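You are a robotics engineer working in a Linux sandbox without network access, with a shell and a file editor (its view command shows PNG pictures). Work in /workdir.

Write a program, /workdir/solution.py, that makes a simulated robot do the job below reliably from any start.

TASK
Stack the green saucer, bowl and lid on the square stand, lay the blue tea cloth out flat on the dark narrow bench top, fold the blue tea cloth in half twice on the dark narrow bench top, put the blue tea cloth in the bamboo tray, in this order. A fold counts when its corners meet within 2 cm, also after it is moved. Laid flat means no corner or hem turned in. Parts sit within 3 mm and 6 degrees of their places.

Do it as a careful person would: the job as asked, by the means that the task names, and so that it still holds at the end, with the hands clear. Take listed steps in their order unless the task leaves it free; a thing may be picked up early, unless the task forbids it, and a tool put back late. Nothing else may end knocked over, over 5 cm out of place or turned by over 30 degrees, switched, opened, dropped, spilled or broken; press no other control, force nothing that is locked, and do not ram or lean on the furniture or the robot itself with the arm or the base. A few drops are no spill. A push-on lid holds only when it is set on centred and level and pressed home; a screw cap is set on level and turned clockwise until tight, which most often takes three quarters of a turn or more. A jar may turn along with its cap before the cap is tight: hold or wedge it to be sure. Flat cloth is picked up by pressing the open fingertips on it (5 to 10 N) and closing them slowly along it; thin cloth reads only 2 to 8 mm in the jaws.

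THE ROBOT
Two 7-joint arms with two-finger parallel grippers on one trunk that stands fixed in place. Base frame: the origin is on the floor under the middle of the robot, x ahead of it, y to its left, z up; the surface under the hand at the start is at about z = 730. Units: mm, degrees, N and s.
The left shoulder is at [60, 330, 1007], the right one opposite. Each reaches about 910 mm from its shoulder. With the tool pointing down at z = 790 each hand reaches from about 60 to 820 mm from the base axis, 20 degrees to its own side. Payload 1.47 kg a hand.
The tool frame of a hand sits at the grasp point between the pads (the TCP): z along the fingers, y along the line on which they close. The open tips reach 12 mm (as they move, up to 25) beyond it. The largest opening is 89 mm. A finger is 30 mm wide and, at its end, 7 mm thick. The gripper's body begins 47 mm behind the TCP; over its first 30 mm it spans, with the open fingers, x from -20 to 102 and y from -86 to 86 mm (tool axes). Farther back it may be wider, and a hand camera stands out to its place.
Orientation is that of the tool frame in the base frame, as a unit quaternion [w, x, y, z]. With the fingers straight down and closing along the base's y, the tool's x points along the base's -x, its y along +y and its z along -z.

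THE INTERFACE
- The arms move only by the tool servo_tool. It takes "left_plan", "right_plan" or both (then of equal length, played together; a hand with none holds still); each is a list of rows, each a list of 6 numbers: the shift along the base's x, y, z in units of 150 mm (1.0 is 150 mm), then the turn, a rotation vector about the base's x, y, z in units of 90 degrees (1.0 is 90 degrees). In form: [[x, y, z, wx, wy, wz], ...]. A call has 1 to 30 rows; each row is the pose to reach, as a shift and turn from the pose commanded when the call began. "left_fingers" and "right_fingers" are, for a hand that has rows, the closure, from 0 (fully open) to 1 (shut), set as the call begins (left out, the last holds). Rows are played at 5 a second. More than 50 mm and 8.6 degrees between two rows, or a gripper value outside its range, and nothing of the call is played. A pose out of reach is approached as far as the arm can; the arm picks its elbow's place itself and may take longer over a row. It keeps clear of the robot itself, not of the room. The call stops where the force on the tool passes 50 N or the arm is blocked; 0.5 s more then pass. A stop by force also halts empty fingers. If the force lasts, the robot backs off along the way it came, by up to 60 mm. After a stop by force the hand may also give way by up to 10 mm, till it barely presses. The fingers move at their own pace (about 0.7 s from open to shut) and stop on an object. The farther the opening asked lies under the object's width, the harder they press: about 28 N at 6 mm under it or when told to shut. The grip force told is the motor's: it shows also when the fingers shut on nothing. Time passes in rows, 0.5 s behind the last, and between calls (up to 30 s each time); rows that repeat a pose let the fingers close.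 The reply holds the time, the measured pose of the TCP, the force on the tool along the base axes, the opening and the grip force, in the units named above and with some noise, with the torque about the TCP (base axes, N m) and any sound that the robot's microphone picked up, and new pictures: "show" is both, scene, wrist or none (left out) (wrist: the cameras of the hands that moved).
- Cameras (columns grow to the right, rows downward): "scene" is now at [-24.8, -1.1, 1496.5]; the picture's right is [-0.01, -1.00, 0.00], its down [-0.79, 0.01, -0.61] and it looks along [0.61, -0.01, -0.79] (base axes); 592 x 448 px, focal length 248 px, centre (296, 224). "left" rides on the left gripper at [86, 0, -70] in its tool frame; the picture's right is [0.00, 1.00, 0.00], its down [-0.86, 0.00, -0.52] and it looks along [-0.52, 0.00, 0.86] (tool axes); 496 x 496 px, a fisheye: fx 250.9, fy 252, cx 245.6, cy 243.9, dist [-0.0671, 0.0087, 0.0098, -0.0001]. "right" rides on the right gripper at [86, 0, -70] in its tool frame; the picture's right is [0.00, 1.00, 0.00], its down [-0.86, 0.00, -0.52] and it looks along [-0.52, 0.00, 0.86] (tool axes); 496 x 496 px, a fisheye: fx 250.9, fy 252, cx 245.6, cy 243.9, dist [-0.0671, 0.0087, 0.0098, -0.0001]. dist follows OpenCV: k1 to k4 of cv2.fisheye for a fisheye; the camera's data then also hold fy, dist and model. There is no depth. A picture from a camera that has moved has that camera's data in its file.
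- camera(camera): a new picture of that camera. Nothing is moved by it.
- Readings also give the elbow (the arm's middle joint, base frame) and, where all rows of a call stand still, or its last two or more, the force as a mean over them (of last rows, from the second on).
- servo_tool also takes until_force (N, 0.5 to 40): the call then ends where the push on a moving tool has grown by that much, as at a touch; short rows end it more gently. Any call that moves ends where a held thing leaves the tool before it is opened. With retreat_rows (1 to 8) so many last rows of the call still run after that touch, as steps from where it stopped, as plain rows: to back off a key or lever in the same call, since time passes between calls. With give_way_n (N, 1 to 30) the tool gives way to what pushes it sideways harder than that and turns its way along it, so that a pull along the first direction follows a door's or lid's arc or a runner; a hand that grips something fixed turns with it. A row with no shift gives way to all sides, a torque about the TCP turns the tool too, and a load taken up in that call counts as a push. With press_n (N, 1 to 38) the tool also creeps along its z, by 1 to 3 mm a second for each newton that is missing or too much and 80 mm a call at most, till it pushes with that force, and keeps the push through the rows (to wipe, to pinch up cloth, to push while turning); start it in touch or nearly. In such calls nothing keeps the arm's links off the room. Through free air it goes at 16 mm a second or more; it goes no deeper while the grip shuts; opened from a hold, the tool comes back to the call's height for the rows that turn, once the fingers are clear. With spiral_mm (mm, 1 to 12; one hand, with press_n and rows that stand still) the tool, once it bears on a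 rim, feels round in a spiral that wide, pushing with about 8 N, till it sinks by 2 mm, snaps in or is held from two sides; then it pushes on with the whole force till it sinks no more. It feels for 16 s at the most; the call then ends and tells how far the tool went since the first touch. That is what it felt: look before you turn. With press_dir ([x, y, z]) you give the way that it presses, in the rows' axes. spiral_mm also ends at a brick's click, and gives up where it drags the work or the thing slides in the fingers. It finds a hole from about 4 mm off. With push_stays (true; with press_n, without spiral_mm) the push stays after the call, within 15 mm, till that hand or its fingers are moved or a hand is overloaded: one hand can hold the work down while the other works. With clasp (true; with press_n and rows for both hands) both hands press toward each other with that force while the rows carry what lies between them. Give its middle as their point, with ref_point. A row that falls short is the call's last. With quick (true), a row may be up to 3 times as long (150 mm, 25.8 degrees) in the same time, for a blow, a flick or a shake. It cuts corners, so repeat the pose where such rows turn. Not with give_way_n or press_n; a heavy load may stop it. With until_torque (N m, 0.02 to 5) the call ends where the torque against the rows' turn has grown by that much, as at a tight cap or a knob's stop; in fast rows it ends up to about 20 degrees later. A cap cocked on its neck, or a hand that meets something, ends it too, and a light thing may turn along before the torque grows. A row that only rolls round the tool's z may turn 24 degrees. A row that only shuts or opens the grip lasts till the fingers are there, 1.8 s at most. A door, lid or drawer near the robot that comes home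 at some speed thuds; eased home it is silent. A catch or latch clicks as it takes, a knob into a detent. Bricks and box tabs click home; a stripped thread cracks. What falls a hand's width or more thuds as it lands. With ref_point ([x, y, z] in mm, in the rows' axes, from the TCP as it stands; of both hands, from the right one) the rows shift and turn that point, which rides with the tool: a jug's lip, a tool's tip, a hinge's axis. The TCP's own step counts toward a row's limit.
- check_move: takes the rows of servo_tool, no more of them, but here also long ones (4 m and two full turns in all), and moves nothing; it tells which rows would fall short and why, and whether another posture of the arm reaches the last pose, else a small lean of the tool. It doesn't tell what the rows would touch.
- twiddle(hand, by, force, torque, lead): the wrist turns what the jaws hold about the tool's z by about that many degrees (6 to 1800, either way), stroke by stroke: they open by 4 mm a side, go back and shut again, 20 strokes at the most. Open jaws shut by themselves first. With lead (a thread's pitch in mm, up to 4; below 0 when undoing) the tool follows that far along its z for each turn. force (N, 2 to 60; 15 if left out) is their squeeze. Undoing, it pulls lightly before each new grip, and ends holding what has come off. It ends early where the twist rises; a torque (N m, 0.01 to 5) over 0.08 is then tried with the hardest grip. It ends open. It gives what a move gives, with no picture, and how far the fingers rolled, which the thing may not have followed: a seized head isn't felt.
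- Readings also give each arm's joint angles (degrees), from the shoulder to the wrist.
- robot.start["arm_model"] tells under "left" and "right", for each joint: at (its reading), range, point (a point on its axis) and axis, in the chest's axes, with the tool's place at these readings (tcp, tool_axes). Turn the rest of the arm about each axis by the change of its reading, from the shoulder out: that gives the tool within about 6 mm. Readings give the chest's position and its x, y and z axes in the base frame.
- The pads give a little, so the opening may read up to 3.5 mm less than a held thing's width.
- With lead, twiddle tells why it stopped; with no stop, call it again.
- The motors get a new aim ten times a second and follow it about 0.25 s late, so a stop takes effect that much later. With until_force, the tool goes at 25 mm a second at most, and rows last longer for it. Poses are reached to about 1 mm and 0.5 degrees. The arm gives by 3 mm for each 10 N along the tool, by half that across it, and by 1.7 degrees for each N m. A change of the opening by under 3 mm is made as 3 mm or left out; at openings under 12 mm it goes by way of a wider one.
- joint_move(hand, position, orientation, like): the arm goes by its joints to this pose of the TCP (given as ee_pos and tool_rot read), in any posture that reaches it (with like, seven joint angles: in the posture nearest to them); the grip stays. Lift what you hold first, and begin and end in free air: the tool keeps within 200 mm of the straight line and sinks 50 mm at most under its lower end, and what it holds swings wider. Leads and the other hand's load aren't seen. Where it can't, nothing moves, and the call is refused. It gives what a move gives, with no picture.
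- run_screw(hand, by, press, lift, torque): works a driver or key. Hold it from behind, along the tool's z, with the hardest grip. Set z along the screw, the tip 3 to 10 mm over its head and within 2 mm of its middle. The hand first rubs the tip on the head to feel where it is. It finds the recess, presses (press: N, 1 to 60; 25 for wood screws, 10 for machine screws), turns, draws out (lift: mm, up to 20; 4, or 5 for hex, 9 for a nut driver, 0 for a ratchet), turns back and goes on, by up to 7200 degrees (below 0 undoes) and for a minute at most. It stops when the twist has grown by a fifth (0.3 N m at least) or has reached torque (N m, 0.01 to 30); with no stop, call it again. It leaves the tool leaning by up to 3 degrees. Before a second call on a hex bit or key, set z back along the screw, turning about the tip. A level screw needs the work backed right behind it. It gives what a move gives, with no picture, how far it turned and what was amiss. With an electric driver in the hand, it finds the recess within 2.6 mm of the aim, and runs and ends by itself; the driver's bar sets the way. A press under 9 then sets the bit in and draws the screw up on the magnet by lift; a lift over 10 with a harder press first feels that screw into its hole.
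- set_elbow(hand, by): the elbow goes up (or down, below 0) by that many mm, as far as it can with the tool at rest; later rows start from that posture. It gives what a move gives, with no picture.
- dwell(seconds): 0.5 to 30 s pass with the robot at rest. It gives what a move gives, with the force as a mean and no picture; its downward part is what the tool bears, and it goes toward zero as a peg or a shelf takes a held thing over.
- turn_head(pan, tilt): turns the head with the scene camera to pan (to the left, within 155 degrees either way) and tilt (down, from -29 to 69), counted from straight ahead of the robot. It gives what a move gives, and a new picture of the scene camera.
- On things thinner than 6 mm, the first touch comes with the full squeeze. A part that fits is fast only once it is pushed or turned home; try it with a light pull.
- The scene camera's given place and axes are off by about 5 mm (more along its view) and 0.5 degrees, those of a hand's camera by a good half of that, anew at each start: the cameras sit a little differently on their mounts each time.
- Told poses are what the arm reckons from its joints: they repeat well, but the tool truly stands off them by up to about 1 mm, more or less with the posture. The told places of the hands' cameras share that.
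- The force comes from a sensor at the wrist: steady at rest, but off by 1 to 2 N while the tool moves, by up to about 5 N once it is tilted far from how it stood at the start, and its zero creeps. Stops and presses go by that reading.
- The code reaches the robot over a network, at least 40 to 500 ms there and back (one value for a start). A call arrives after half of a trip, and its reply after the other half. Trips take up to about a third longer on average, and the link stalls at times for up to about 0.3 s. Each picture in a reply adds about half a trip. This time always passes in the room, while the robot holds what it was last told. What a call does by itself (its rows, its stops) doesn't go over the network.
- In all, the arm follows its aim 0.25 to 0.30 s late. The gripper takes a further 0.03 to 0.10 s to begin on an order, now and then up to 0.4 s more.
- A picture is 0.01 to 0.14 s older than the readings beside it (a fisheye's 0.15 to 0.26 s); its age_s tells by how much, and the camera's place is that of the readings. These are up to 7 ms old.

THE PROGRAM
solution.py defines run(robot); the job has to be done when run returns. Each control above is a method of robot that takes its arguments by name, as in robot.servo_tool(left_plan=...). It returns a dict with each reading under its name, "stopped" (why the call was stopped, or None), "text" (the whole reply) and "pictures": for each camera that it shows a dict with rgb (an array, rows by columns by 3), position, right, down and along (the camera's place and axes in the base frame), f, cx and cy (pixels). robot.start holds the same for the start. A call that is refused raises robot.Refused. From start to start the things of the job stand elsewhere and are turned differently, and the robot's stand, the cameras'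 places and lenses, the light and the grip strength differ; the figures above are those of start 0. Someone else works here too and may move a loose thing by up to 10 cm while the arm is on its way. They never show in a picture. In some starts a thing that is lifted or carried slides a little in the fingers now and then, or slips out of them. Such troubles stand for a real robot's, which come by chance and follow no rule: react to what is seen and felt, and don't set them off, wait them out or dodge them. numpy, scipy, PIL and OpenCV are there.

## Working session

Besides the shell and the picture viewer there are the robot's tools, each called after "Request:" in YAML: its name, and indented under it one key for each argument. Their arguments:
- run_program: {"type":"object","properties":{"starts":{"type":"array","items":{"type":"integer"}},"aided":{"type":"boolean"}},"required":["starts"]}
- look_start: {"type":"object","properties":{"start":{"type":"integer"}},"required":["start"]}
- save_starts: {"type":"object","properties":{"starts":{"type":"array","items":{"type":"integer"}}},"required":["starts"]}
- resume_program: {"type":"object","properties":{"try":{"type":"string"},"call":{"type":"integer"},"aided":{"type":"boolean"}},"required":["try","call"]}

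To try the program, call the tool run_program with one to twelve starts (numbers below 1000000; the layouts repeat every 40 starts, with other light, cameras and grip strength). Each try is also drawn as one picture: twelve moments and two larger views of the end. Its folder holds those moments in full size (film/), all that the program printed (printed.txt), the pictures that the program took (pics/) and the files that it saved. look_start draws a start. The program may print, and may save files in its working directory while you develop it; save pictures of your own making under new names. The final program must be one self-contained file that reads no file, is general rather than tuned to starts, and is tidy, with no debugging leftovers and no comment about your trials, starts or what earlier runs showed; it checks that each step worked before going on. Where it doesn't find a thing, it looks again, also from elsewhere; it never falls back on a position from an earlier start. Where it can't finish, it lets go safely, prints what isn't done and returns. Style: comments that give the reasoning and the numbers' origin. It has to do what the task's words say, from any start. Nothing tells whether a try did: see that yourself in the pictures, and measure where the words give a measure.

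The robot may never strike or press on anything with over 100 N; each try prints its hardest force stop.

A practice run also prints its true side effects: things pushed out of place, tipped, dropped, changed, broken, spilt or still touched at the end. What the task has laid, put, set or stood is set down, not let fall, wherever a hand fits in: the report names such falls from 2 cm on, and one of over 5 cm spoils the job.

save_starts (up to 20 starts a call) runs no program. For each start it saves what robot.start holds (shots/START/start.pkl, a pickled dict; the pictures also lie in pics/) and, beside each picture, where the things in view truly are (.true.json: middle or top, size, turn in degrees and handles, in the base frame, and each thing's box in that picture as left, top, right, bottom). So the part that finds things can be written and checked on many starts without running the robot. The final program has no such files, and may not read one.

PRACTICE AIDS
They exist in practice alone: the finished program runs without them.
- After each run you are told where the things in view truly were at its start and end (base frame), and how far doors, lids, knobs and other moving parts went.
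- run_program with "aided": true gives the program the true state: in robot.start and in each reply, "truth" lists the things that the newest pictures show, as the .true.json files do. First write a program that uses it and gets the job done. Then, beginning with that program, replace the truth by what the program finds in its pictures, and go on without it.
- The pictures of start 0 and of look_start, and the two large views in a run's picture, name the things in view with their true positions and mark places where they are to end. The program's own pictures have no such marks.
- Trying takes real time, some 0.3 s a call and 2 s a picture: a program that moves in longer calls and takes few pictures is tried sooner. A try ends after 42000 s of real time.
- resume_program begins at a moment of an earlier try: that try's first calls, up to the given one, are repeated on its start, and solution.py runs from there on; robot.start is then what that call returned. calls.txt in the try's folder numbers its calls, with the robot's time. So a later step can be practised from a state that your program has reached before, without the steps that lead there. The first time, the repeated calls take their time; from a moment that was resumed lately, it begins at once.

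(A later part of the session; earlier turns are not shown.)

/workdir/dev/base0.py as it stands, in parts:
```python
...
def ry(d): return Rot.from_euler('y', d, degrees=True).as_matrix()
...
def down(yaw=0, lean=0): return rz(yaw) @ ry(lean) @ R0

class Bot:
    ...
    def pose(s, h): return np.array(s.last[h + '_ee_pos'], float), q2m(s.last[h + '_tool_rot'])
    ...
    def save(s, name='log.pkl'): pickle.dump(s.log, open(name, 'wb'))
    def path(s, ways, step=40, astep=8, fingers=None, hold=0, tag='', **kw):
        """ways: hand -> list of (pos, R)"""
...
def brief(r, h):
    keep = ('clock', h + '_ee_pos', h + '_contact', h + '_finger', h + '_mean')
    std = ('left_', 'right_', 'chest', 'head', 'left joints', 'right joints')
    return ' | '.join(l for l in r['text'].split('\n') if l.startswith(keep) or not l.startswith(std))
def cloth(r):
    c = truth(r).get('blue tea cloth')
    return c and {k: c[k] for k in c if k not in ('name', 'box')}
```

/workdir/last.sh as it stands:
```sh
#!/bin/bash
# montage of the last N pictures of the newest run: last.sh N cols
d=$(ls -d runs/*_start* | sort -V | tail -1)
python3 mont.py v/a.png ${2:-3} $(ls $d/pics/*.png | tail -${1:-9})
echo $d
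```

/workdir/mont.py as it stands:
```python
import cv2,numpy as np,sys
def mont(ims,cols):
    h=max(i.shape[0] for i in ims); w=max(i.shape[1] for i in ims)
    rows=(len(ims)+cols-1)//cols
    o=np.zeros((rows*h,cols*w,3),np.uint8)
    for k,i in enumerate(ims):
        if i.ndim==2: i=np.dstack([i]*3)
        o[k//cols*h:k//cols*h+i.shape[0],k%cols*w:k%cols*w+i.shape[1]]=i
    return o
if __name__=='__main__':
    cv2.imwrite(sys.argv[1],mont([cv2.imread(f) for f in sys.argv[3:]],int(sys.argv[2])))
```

View /workdir/v/a.png

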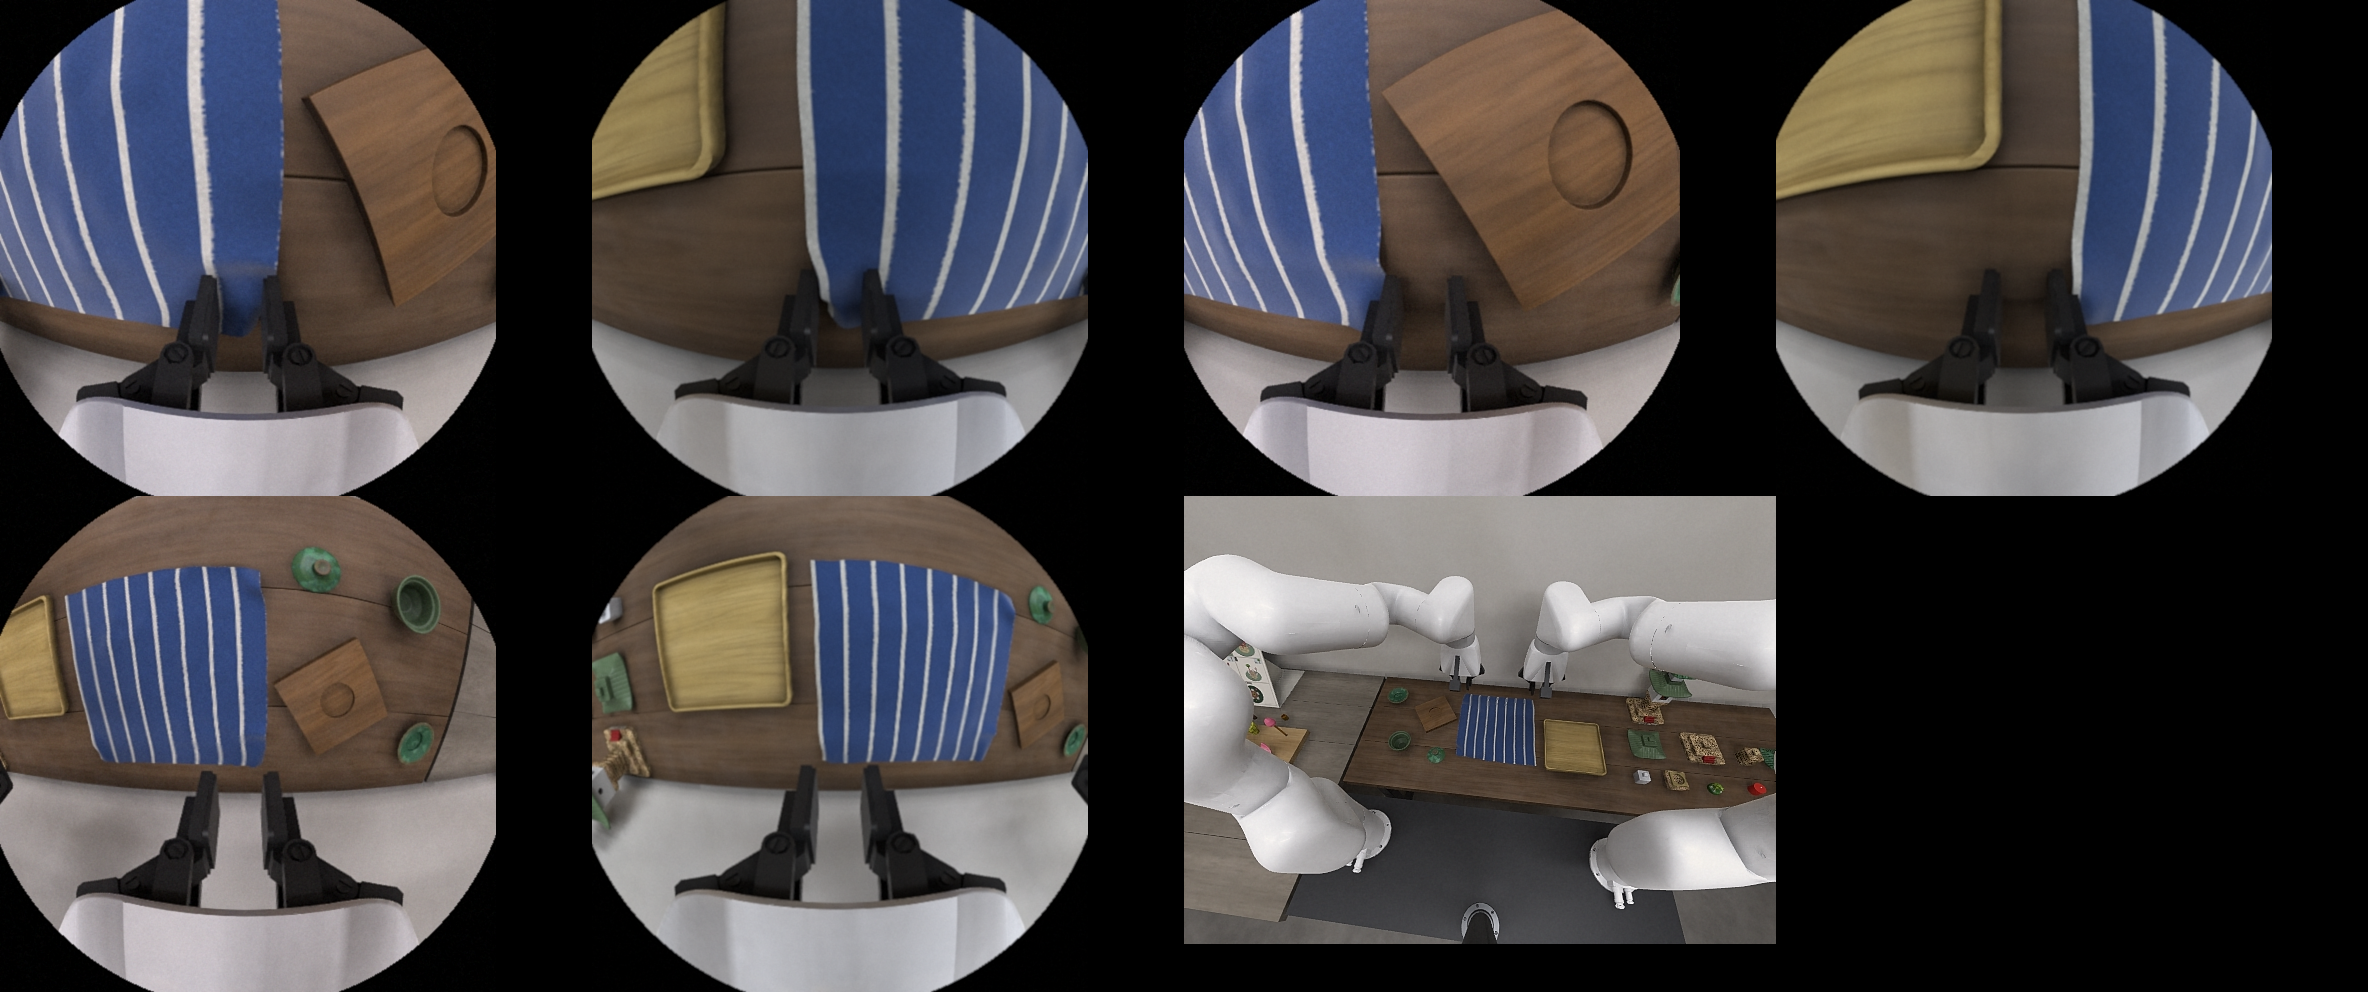

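```bash
cd /workdir && cat > lay.py <<'E'
import json,numpy as np
def T(s):
    T={}
    for c in ['scene','left','right']:
        for t in json.load(open(f'shots/{s}/pics/000_{c}.true.json'))['things']:
            T.setdefault(t['name'],t)
    return T
def sq(c,half,yaw):
    a=np.radians(yaw+45+90*np.arange(4)); return np.array(c[:2])+half*2**.5*np.c_[np.cos(a),np.sin(a)]
def sep(A,B):
    best=-1e9
    for P,Q in((A,B),(B,A)):
        for i in range(4):
            e=P[(i+1)%4]-P[i]; n=np.array([e[1],-e[0]])/np.hypot(*e)
            best=max(best,((Q-P[i])@n).min())
    return best
if __name__=='__main__':
  import cv2
  from mont import mont
  ims=[]
  for s in range(40):
    t=T(s); b=t['dark narrow bench top']['top']; tr=sq(t['bamboo tray']['centre'],95,0); st=sq(t['square brewing stand']['centre'],60,t['square brewing stand']['yaw'])
    res=[]
    for ths in ([0],range(-30,31,5)):
      best=(-1e9,)
      for th in ths:
        for x in np.arange(b[0]-85,b[0]+85,4):
            for y in np.arange(b[1]+200,b[1]+400,4):
                C=sq([x,y],134,th)
                m=min(C[:,0].min()-(b[0]-214),b[0]+214-C[:,0].max())
                if m<=best[0]: break
                m=min(m,sep(C,tr),sep(C,st))
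                if m>best[0]: best=(round(m),x,y,th)
      res.append(tuple(float(v) for v in best))
    print(s,b[:2],res)
    im=np.full((230,330,3),60,np.uint8)
    def px(P): P=np.array(P); return np.int32(np.c_[(b[1]+740-P[:,1])/2.6,(b[0]+230-P[:,0])/2.6])
    cv2.fillPoly(im,[px([[b[0]-214,b[1]-200],[b[0]+214,b[1]-200],[b[0]+214,b[1]+725],[b[0]-214,b[1]+725]])],(40,70,110))
    cv2.fillPoly(im,[px(tr)],(90,190,210)); cv2.fillPoly(im,[px(st)],(50,110,180))
    cv2.polylines(im,[px(sq(res[0][1:3],134,0))],True,(255,200,100))
    for n,r in(('green saucer',40),('brewing bowl',36),('brewing bowl lid',30)):
        if n in t: cv2.circle(im,tuple(map(int,px([t[n]['centre']])[0])),int(r/2.6),(80,200,80),1)
    c=t['blue tea cloth']; cv2.fillPoly(im,[px(c['corners'])],(180,90,40))
    for p in px(c['own_corners']): cv2.circle(im,tuple(map(int,p)),2,(255,255,255),-1)
    cv2.putText(im,f'{s} x{b[0]:.0f} m{res[0][0]:.0f}',(5,205),0,.6,(255,255,255))
    ims.append(im[:215])
  cv2.imwrite('v/a.png',mont(ims,6))
E
python3 lay.py
```

```text
0 [624.0, -265.0] [(53.0, 599.0, 27.0, 0.0), (53.0, 599.0, 27.0, 0.0)]
1 [424.0, -265.0] [(19.0, 363.0, -5.0, 0.0), (19.0, 363.0, -5.0, 0.0)]
2 [624.0, -215.0] [(21.0, 567.0, 45.0, 0.0), (21.0, 567.0, 45.0, 0.0)]
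3 [424.0, -265.0] [(21.0, 367.0, -5.0, 0.0), (21.0, 407.0, 3.0, -5.0)]
4 [524.0, -265.0] [(47.0, 555.0, 23.0, 0.0), (47.0, 555.0, 23.0, 0.0)]
5 [524.0, -265.0] [(23.0, 579.0, -1.0, 0.0), (23.0, 579.0, -1.0, 0.0)]
6 [624.0, -265.0] [(43.0, 587.0, 19.0, 0.0), (43.0, 587.0, 19.0, 0.0)]
7 [524.0, -265.0] [(45.0, 491.0, 19.0, 0.0), (46.0, 527.0, 27.0, -5.0)]
8 [524.0, -265.0] [(25.0, 471.0, -1.0, 0.0), (25.0, 471.0, -1.0, 0.0)]
9 [624.0, -265.0] [(17.0, 563.0, -9.0, 0.0), (17.0, 563.0, -9.0, 0.0)]
10 [524.0, -265.0] [(41.0, 487.0, 15.0, 0.0), (41.0, 487.0, 15.0, 0.0)]
11 [624.0, -265.0] [(41.0, 587.0, 15.0, 0.0), (43.0, 631.0, 31.0, -10.0)]
12 [624.0, -265.0] [(18.0, 563.0, -5.0, 0.0), (18.0, 563.0, -5.0, 0.0)]
13 [624.0, -165.0] [(16.0, 687.0, 91.0, 0.0), (16.0, 687.0, 91.0, 0.0)]
14 [424.0, -265.0] [(25.0, 371.0, -1.0, 0.0), (25.0, 371.0, -1.0, 0.0)]
15 [624.0, -265.0] [(37.0, 583.0, 11.0, 0.0), (37.0, 583.0, 11.0, 0.0)]
16 [524.0, -215.0] [(25.0, 471.0, 49.0, 0.0), (25.0, 471.0, 49.0, 0.0)]
17 [524.0, -265.0] [(31.0, 475.0, 7.0, 0.0), (31.0, 475.0, 7.0, 0.0)]
18 [624.0, -215.0] [(25.0, 571.0, 49.0, 0.0), (25.0, 571.0, 49.0, 0.0)]
19 [574.0, -215.0] [(15.0, 509.0, 41.0, 0.0), (15.0, 509.0, 41.0, 0.0)]
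20 [574.0, -265.0] [(20.0, 633.0, -5.0, 0.0), (20.0, 633.0, -5.0, 0.0)]
21 [524.0, -265.0] [(60.0, 507.0, 35.0, 0.0), (60.0, 507.0, 35.0, 0.0)]
22 [524.0, -215.0] [(24.0, 471.0, 49.0, 0.0), (24.0, 471.0, 49.0, 0.0)]
23 [524.0, -215.0] [(37.0, 483.0, 61.0, 0.0), (37.0, 515.0, 69.0, -5.0)]
24 [524.0, -165.0] [(21.0, 467.0, 95.0, 0.0), (21.0, 563.0, 99.0, -5.0)]
25 [574.0, -215.0] [(29.0, 525.0, 53.0, 0.0), (29.0, 525.0, 53.0, 0.0)]
26 [524.0, -265.0] [(24.0, 579.0, -1.0, 0.0), (24.0, 579.0, -1.0, 0.0)]
27 [724.0, -265.0] [(5.0, 651.0, -21.0, 0.0), (5.0, 651.0, -21.0, 0.0)]
28 [524.0, -265.0] [(16.0, 471.0, -9.0, 0.0), (16.0, 471.0, -9.0, 0.0)]
29 [624.0, -265.0] [(24.0, 571.0, -1.0, 0.0), (24.0, 571.0, -1.0, 0.0)]
30 [624.0, -215.0] [(43.0, 595.0, 69.0, 0.0), (43.0, 595.0, 69.0, 0.0)]
31 [624.0, -265.0] [(25.0, 571.0, -1.0, 0.0), (25.0, 571.0, -1.0, 0.0)]
32 [674.0, -165.0] [(5.0, 749.0, 79.0, 0.0), (5.0, 749.0, 79.0, 0.0)]
33 [624.0, -265.0] [(23.0, 679.0, -1.0, 0.0), (23.0, 679.0, -1.0, 0.0)]
34 [524.0, -265.0] [(27.0, 575.0, 3.0, 0.0), (27.0, 575.0, 3.0, 0.0)]
35 [474.0, -215.0] [(-4.0, 557.0, 21.0, 0.0), (-4.0, 557.0, 21.0, 0.0)]
36 [524.0, -265.0] [(17.0, 463.0, -9.0, 0.0), (17.0, 559.0, -5.0, -5.0)]
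37 [574.0, -265.0] [(29.0, 525.0, 3.0, 0.0), (29.0, 525.0, 3.0, 0.0)]
38 [624.0, -265.0] [(27.0, 571.0, 3.0, 0.0), (27.0, 571.0, 3.0, 0.0)]
39 [624.0, -165.0] [(37.0, 583.0, 111.0, 0.0), (38.0, 623.0, 119.0, -5.0)]
```

View /workdir/v/a.png

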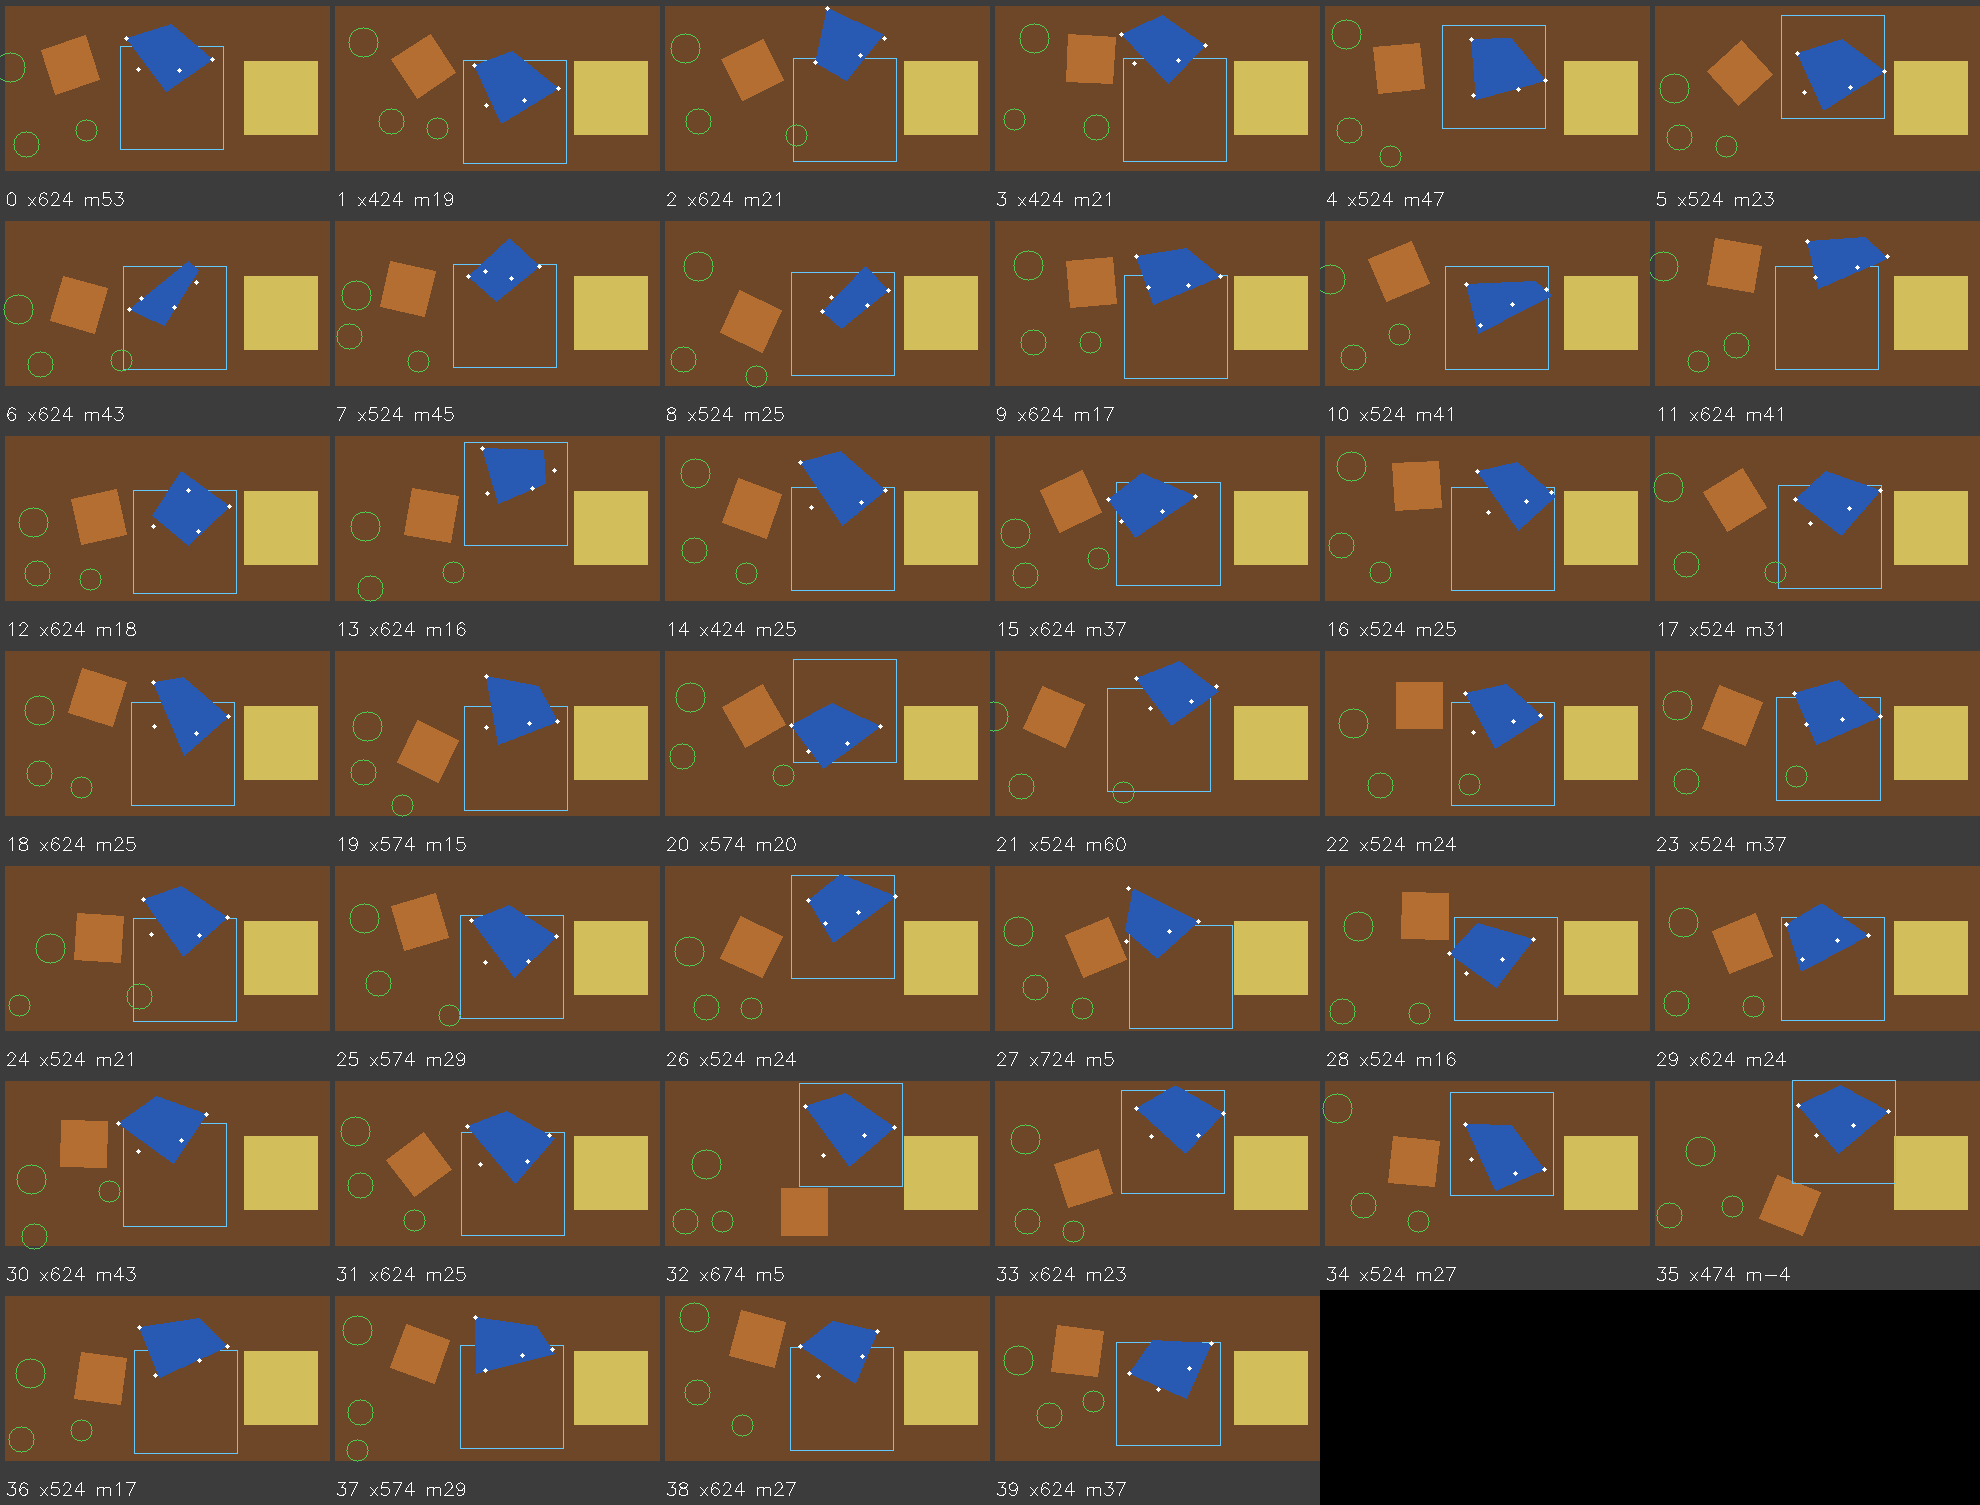

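```bash
cd /workdir && cat >> dev/base0.py <<'E'
TIP = 25.0
def tp(p, R): return (np.array(p, float) - TIP * R[:, 2], R)
def sync(b):
    for h in b.cmd: b.cmd[h] = b.pose(h)
E
cat > dev/e6.py <<'E'
def run(robot):
    b = Bot(robot)
    t0=time.time()
    C=np.array(cloth(robot.start)['own_corners'])[:,:2]
    nr,nl,fl,fr=C
    op=30; bite=20; inset=20
    yaw={'left':90,'right':-90}
    pick={'left':fl+[op/2-bite,-inset],'right':fr+[op/2-bite,inset]}
    def both(f, **kw): return b.path({h: f(h) for h in yaw}, **kw)
    def B(r): return brief(r,'left')+'\n'+brief(r,'right')+'\n'+str(cloth(r))
    r=both(lambda h:[tp([*pick[h],800],down(yaw[h])),tp([*pick[h],737],down(yaw[h]))],fingers={h:1-op/89 for h in yaw},hold=1,show='both'); print(B(r))
    r=both(lambda h:[b.cmd[h]],hold=4,press_n=7); print(B(r))
    r=both(lambda h:[b.cmd[h]],hold=4,press_n=7,fingers={h:1 for h in yaw},show='wrist'); print(B(r))
    r=both(lambda h:[tp([*(pick[h]+[-8,0]),755],down(yaw[h]))],step=10,hold=1,show='wrist'); print(B(r)); sync(b)
    place={'left':nl+[bite,-inset],'right':nr+[bite,inset]}
    def arc(h):
        o=[]
        for t in np.linspace(0,1,12)[2:]:
            a=np.pi*t; u=(1-np.cos(a))/2
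            p=pick[h]*(1-u)+place[h]*u
            o.append(tp([*p,737+90*np.sin(a)], ry(-35*t)@down(yaw[h])))
        return o
    r=both(arc,step=25,hold=2,show='both'); print(B(r))
    b.save()
    print(time.time()-t0)
E
cat dev/base0.py dev/e6.py > solution.py; tail -2 runs/009_start1/calls.txt
```

```text
22 54.0 s servo_tool
23 57.3 s servo_tool
```

Request:
resume_program:
  try: "009_start1"
  call: 23
  aided: true

```text
start 1: the program ran to its end; ended at 75 s after 5 calls; force stops 0; side effects: tea cloth is still touched; picture: runs/010_start1/film.png
truly, at the start (base frame, mm): square brewing stand middle [482.0, 231.0, 737.0], turned -56.0 degrees; green saucer middle [543.0, 388.0, 739.0], turned 115.0 degrees; brewing bowl middle [338.0, 314.0, 753.0], turned 161.0 degrees; brewing bowl lid middle [320.0, 195.0, 743.0], turned -113.0 degrees; blue tea cloth middle [406.0, 15.0, 746.0], its own corners [[394.0, -30.0, 731.0], [380.0, 67.0, 732.0], [483.0, 100.0, 731.0], [424.0, -120.0, 731.0]], 35% lying open; dark narrow bench top top [424.0, -265.0, 730.0], turned -90.0 degrees; cloth tray top [400.0, -255.0, 735.0], turned -90.0 degrees; bamboo tray middle [400.0, -255.0, 739.0], turned -90.0 degrees
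truly, at the end (base frame, mm): square brewing stand middle [482.0, 231.0, 737.0], turned -56.0 degrees; green saucer middle [543.0, 388.0, 739.0], turned 115.0 degrees; brewing bowl middle [338.0, 314.0, 753.0], turned 161.0 degrees; brewing bowl lid middle [320.0, 195.0, 743.0], turned -113.0 degrees; blue tea cloth middle [388.0, 2.0, 732.0], its own corners [[327.0, -137.0, 731.0], [332.0, 129.0, 731.0], [342.0, 122.0, 746.0], [368.0, -125.0, 733.0]], 45% lying open; dark narrow bench top top [424.0, -265.0, 730.0], turned -90.0 degrees; bamboo tray middle [400.0, -255.0, 739.0], turned -90.0 degrees; upper lantern storey middle [310.0, -455.0, 750.0], turned -90.0 degrees; large lantern roof middle [435.0, -500.0, 753.0], turned -90.0 degrees; lantern floor middle [310.0, -555.0, 745.0], turned -90.0 degrees
nger_force: 1.1
{'centre': [454.0, 5.0, 731.0], 'corners': [[328.0, 130.0, 731.0], [317.0, -134.0, 732.0], [587.0, -126.0, 731.0], [589.0, 141.0, 731.0]], 'top_z': 744.0, 'own_corners': [[317.0, -134.0, 732.0], [328.0, 130.0, 731.0], [589.0, 141.0, 731.0], [587.0, -126.0, 731.0]], 'lies_open': 0.96}
clock: 66.3 | left_ee_pos: [584.5, 117.4, 756.3] | left_contact_force: [-0.5, -0.3, 6.3] | left_mean force: [-0.84, -0.29, 7.01] | left_finger_gap: 6.5 | left_finger_force: 23.6
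clock: 66.3 | right_ee_pos: [581.9, -102.9, 755.8] | right_contact_force: [-1.5, 0.1, 7.3] | right_mean force: [-0.97, 0.51, 6.62] | right_finger_gap: 0.8 | right_finger_force: 24.2
{'centre': [463.0, 2.0, 731.0], 'corners': [[334.0, 126.0, 731.0], [328.0, -140.0, 732.0], [587.0, -131.0, 730.0], [587.0, 141.0, 730.0]], 'top_z': 745.0, 'own_corners': [[328.0, -140.0, 732.0], [334.0, 126.0, 731.0], [586.0, 135.0, 740.0], [593.0, -121.0, 730.0]], 'lies_open': 0.94}
clock: 68.3 | left_ee_pos: [573.0, 119.4, 775.9] | left_contact_force: [0.1, -2.3, 0.3] | left_finger_gap: 1.6 | left_finger_force: 23.6
clock: 68.3 | right_ee_pos: [570.2, -105.7, 774.9] | right_contact_force: [-0.2, 2.3, -0.3] | right_finger_gap: 0.8 | right_finger_force: 23.3
{'centre': [460.0, 2.0, 734.0], 'corners': [[335.0, 126.0, 731.0], [328.0, -140.0, 732.0], [594.0, -115.0, 733.0], [573.0, 141.0, 754.0]], 'top_z': 762.0, 'own_corners': [[328.0, -140.0, 732.0], [335.0, 126.0, 731.0], [573.0, 131.0, 762.0], [594.0, -115.0, 733.0]], 'lies_open': 0.9}
stopped  stopped in row 22 (right hand): the held thing left the tool; the commanded pose is now the measured one
clock: 73.8 | left_ee_pos: [334.2, 110.5, 757.8] | left_contact_force: [-0.4, -0.1, 0.8] | left_mean force: [-0.16, -0.57, 0.65] | left_finger_gap: 1.6 | left_finger_force: 23.6 | stopped in row 22 (right hand): the held thing left the tool; the commanded pose is now the measured one
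clock: 73.8 | right_ee_pos: [322.2, -115.7, 757.2] | right_contact_force: [-0.1, 0.3, -0.1] | right_mean force: [0.14, 0.56, 0.0] | right_finger_gap: 0.0 | right_finger_force: 17.0 | stopped in row 22 (right hand): the held thing left the tool; the commanded pose is now the measured one
{'centre': [388.0, 2.0, 732.0], 'corners': [[336.0, 136.0, 735.0], [327.0, -137.0, 731.0], [450.0, -135.0, 744.0], [451.0, 140.0, 731.0]], 'top_z': 746.0, 'own_corners': [[327.0, -137.0, 731.0], [332.0, 129.0, 731.0], [342.0, 123.0, 746.0], [368.0, -124.0, 733.0]], 'lies_open': 0.45}
37.62307929992676
```

```bash
cd /workdir && ./last.sh 10 4
```

```text
runs/010_start1
```

View /workdir/v/a.png

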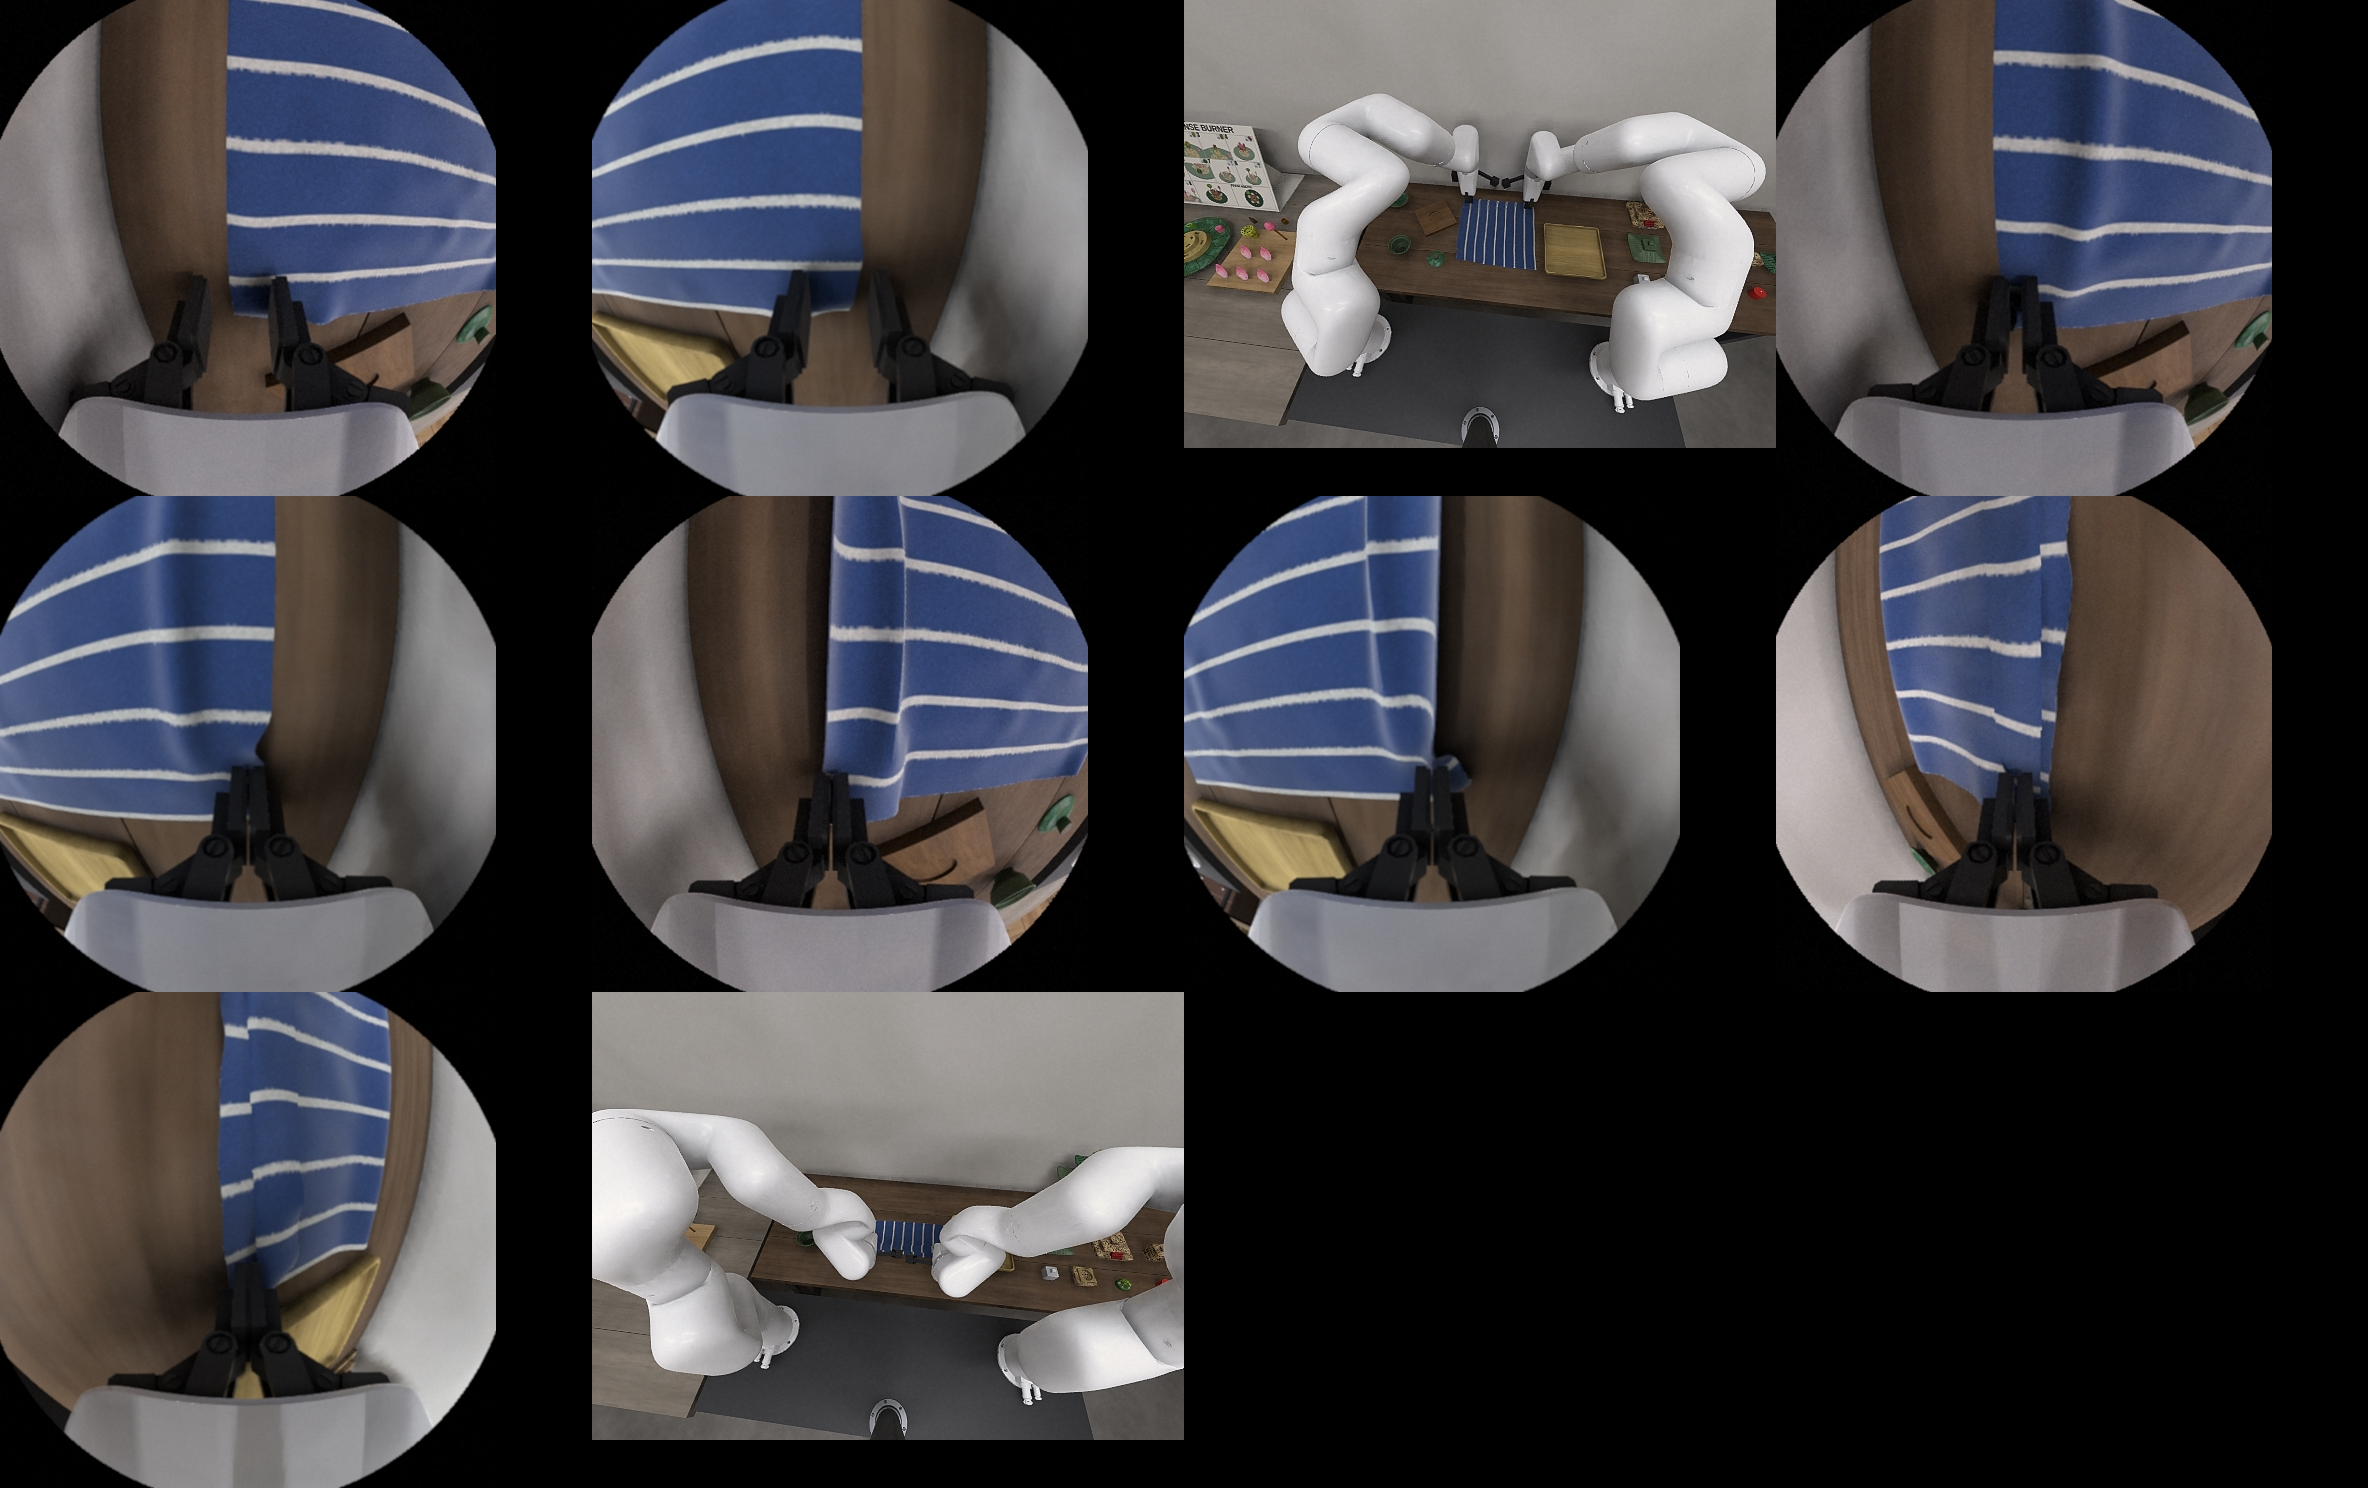

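```bash
cd /workdir && cat > dev/e7.py <<'E'
def run(robot):
    b = Bot(robot)
    t0=time.time()
    C=np.array(cloth(robot.start)['own_corners'])[:,:2]
    nr,nl,fl,fr=C
    op=34; dx=4; inset=24; lean=55
    yaw={'left':180,'right':-180}
    pick={'left':fl+[-dx,-inset],'right':fr+[-dx,inset]}
    def both(f, **kw): return b.path({h: f(h) for h in yaw}, **kw)
    def B(r): return brief(r,'left')+'\n'+brief(r,'right')+'\n'+str(cloth(r))
    sg={'left':1,'right':-1}
    both(lambda h:[([450,170*sg[h],900],down(yaw[h]*k/3)) for k in (1,2,3)],astep=8.4)
    # wall clearance: work 90 mm nearer
    r=both(lambda h:[tp([*pick[h],800],down(yaw[h]))],fingers={h:1-op/89 for h in yaw},hold=1,show='both'); print(B(r))
    b.save()
E
sed -i 's/    r=both(lambda h:\[tp(\[\*pick\[h\],800\].*//' dev/e7.py
cat > dev/e7.py <<'E'
def run(robot):
    b = Bot(robot)
    t0=time.time()
    C=np.array(cloth(robot.start)['own_corners'])[:,:2]
    nr,nl,fl,fr=C
    op=34; inset=24
    yaw={'left':0,'right':0}
    sg={'left':1,'right':-1}
    pick={'left':nl+[8,-inset],'right':nr+[8,inset]}
    def both(f, **kw): return b.path({h: f(h) for h in yaw}, **kw)
    def B(r): return brief(r,'left')+'\n'+brief(r,'right')+'\n'+str(cloth(r))
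    r=both(lambda h:[tp([*pick[h],800],down(yaw[h])),tp([*pick[h],737],down(yaw[h]))],fingers={h:1-op/89 for h in yaw},hold=1); print(B(r))
    r=both(lambda h:[b.cmd[h]],hold=4,press_n=7,show='wrist'); print(B(r))
    r=both(lambda h:[b.cmd[h]],hold=4,press_n=7,fingers={h:1 for h in yaw},show='wrist'); print(B(r))
    r=both(lambda h:[tp([*(pick[h]+[-8,0]),742],down(yaw[h]))],step=10,hold=1,show='wrist'); print(B(r)); sync(b)
    end={'left':np.array([232,pick['left'][1]+2]),'right':np.array([232,pick['right'][1]-2])}
    r=both(lambda h:[tp([*end[h],737],down(yaw[h]))],step=20,hold=1); print(B(r))
    r=both(lambda h:[tp([*end[h],734],down(yaw[h]))],step=20,hold=1); print(B(r))
    r=both(lambda h:[tp([*(end[h]+[0,sg[h]*d]),734],down(yaw[h])) for d in (4,8,12,20,28,36,44)],fingers={h:.75 for h in yaw}); print(B(r))
    both(lambda h:[tp([*(end[h]+[0,sg[h]*44]),800],down(0))]+[([400,170*sg[h],900],down(sg[h]*60*k)) for k in (1,2,3)],astep=8.4,hold=1,show='both'); print(B(b.last))
    b.save()
    print(time.time()-t0)
E
cat dev/base0.py dev/e7.py > solution.py
```

```text
(no output)
```

Request:
resume_program:
  try: "009_start1"
  call: 23
  aided: true

```text
start 1: the program ran to its end; ended at 85 s after 9 calls; force stops 0; side effects: none; picture: runs/011_start1/film.png
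truly, at the start (base frame, mm): square brewing stand middle [482.0, 231.0, 737.0], turned -56.0 degrees; green saucer middle [543.0, 388.0, 739.0], turned 115.0 degrees; brewing bowl middle [338.0, 314.0, 753.0], turned 161.0 degrees; brewing bowl lid middle [320.0, 195.0, 743.0], turned -113.0 degrees; blue tea cloth middle [406.0, 15.0, 746.0], its own corners [[394.0, -30.0, 731.0], [380.0, 67.0, 732.0], [483.0, 100.0, 731.0], [424.0, -120.0, 731.0]], 35% lying open; dark narrow bench top top [424.0, -265.0, 730.0], turned -90.0 degrees; cloth tray top [400.0, -255.0, 735.0], turned -90.0 degrees; bamboo tray middle [400.0, -255.0, 739.0], turned -90.0 degrees
truly, at the end (base frame, mm): square brewing stand middle [482.0, 231.0, 737.0], turned -56.0 degrees; green saucer middle [543.0, 388.0, 739.0], turned 115.0 degrees; brewing bowl middle [338.0, 314.0, 753.0], turned 161.0 degrees; brewing bowl lid middle [320.0, 195.0, 743.0], turned -113.0 degrees; blue tea cloth middle [368.0, -34.0, 732.0], its own corners [[228.0, -168.0, 731.0], [246.0, 97.0, 731.0], [513.0, 85.0, 731.0], [478.0, -159.0, 731.0]], 92% lying open; dark narrow bench top top [424.0, -265.0, 730.0], turned -90.0 degrees; cloth tray top [400.0, -255.0, 735.0], turned -90.0 degrees; bamboo tray middle [400.0, -255.0, 739.0], turned -90.0 degrees; upper lantern storey middle [310.0, -455.0, 750.0], turned -90.0 degrees; large lantern roof middle [435.0, -500.0, 753.0], turned -90.0 degrees; finished pagoda lantern middle [578.0, -530.0, 869.0], turned -90.0 degrees; lantern floor middle [310.0, -555.0, 745.0], turned -90.0 degrees
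.0, 731.0], [308.0, -126.0, 731.0], [574.0, -136.0, 731.0], [573.0, 125.0, 731.0]], 'top_z': 750.0, 'own_corners': [[308.0, -126.0, 731.0], [305.0, 104.0, 731.0], [573.0, 125.0, 731.0], [574.0, -136.0, 731.0]], 'lies_open': 0.94}
clock: 73.4 | left_ee_pos: [231.8, 108.2, 762.4] | left_contact_force: [0.0, 0.0, 0.1] | left_finger_gap: 0.0 | left_finger_force: 19.6
clock: 73.4 | right_ee_pos: [232.1, -112.0, 761.9] | right_contact_force: [-0.1, 0.2, -0.1] | right_finger_gap: 2.1 | right_finger_force: 23.7
{'centre': [375.0, -27.0, 732.0], 'corners': [[224.0, -124.0, 731.0], [488.0, -159.0, 738.0], [527.0, 83.0, 731.0], [262.0, 111.0, 731.0]], 'top_z': 751.0, 'own_corners': [[224.0, -124.0, 731.0], [262.0, 111.0, 731.0], [527.0, 83.0, 731.0], [478.0, -159.0, 731.0]], 'lies_open': 0.91}
clock: 74.7 | left_ee_pos: [232.0, 108.6, 759.0] | left_contact_force: [0.1, -0.3, 0.3] | left_finger_gap: 0.0 | left_finger_force: 19.3
clock: 74.7 | right_ee_pos: [232.4, -112.0, 759.5] | right_contact_force: [-0.2, 0.0, -0.2] | right_finger_gap: 2.1 | right_finger_force: 23.9
{'centre': [375.0, -27.0, 732.0], 'corners': [[224.0, -125.0, 731.0], [488.0, -159.0, 738.0], [527.0, 83.0, 731.0], [262.0, 111.0, 731.0]], 'top_z': 751.0, 'own_corners': [[224.0, -125.0, 731.0], [262.0, 111.0, 731.0], [527.0, 83.0, 731.0], [478.0, -159.0, 731.0]], 'lies_open': 0.91}
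clock: 77.0 | left_ee_pos: [232.2, 152.6, 759.2] | left_contact_force: [0.0, -0.1, 0.5] | left_finger_gap: 22.1 | left_finger_force: 0.1
clock: 77.0 | right_ee_pos: [232.0, -155.8, 758.8] | right_contact_force: [0.0, 0.0, 0.4] | right_finger_gap: 22.1 | right_finger_force: 0.0
{'centre': [368.0, -35.0, 732.0], 'corners': [[228.0, -172.0, 731.0], [488.0, -158.0, 738.0], [514.0, 84.0, 731.0], [246.0, 98.0, 731.0]], 'top_z': 751.0, 'own_corners': [[228.0, -172.0, 731.0], [246.0, 98.0, 731.0], [514.0, 84.0, 731.0], [478.0, -159.0, 731.0]], 'lies_open': 0.93}
clock: 84.1 | left_ee_pos: [400.1, 169.8, 900.2] | left_contact_force: [0.2, 0.0, 0.0] | left_finger_gap: 22.1 | left_finger_force: 0.0
clock: 84.1 | right_ee_pos: [400.0, -170.1, 899.8] | right_contact_force: [-0.5, -0.1, 0.0] | right_finger_gap: 22.1 | right_finger_force: 0.0
{'centre': [368.0, -34.0, 732.0], 'corners': [[228.0, -168.0, 731.0], [488.0, -158.0, 738.0], [513.0, 85.0, 731.0], [246.0, 97.0, 731.0]], 'top_z': 751.0, 'own_corners': [[228.0, -168.0, 731.0], [246.0, 97.0, 731.0], [513.0, 85.0, 731.0], [478.0, -159.0, 731.0]], 'lies_open': 0.92}
55.51329064369202
```

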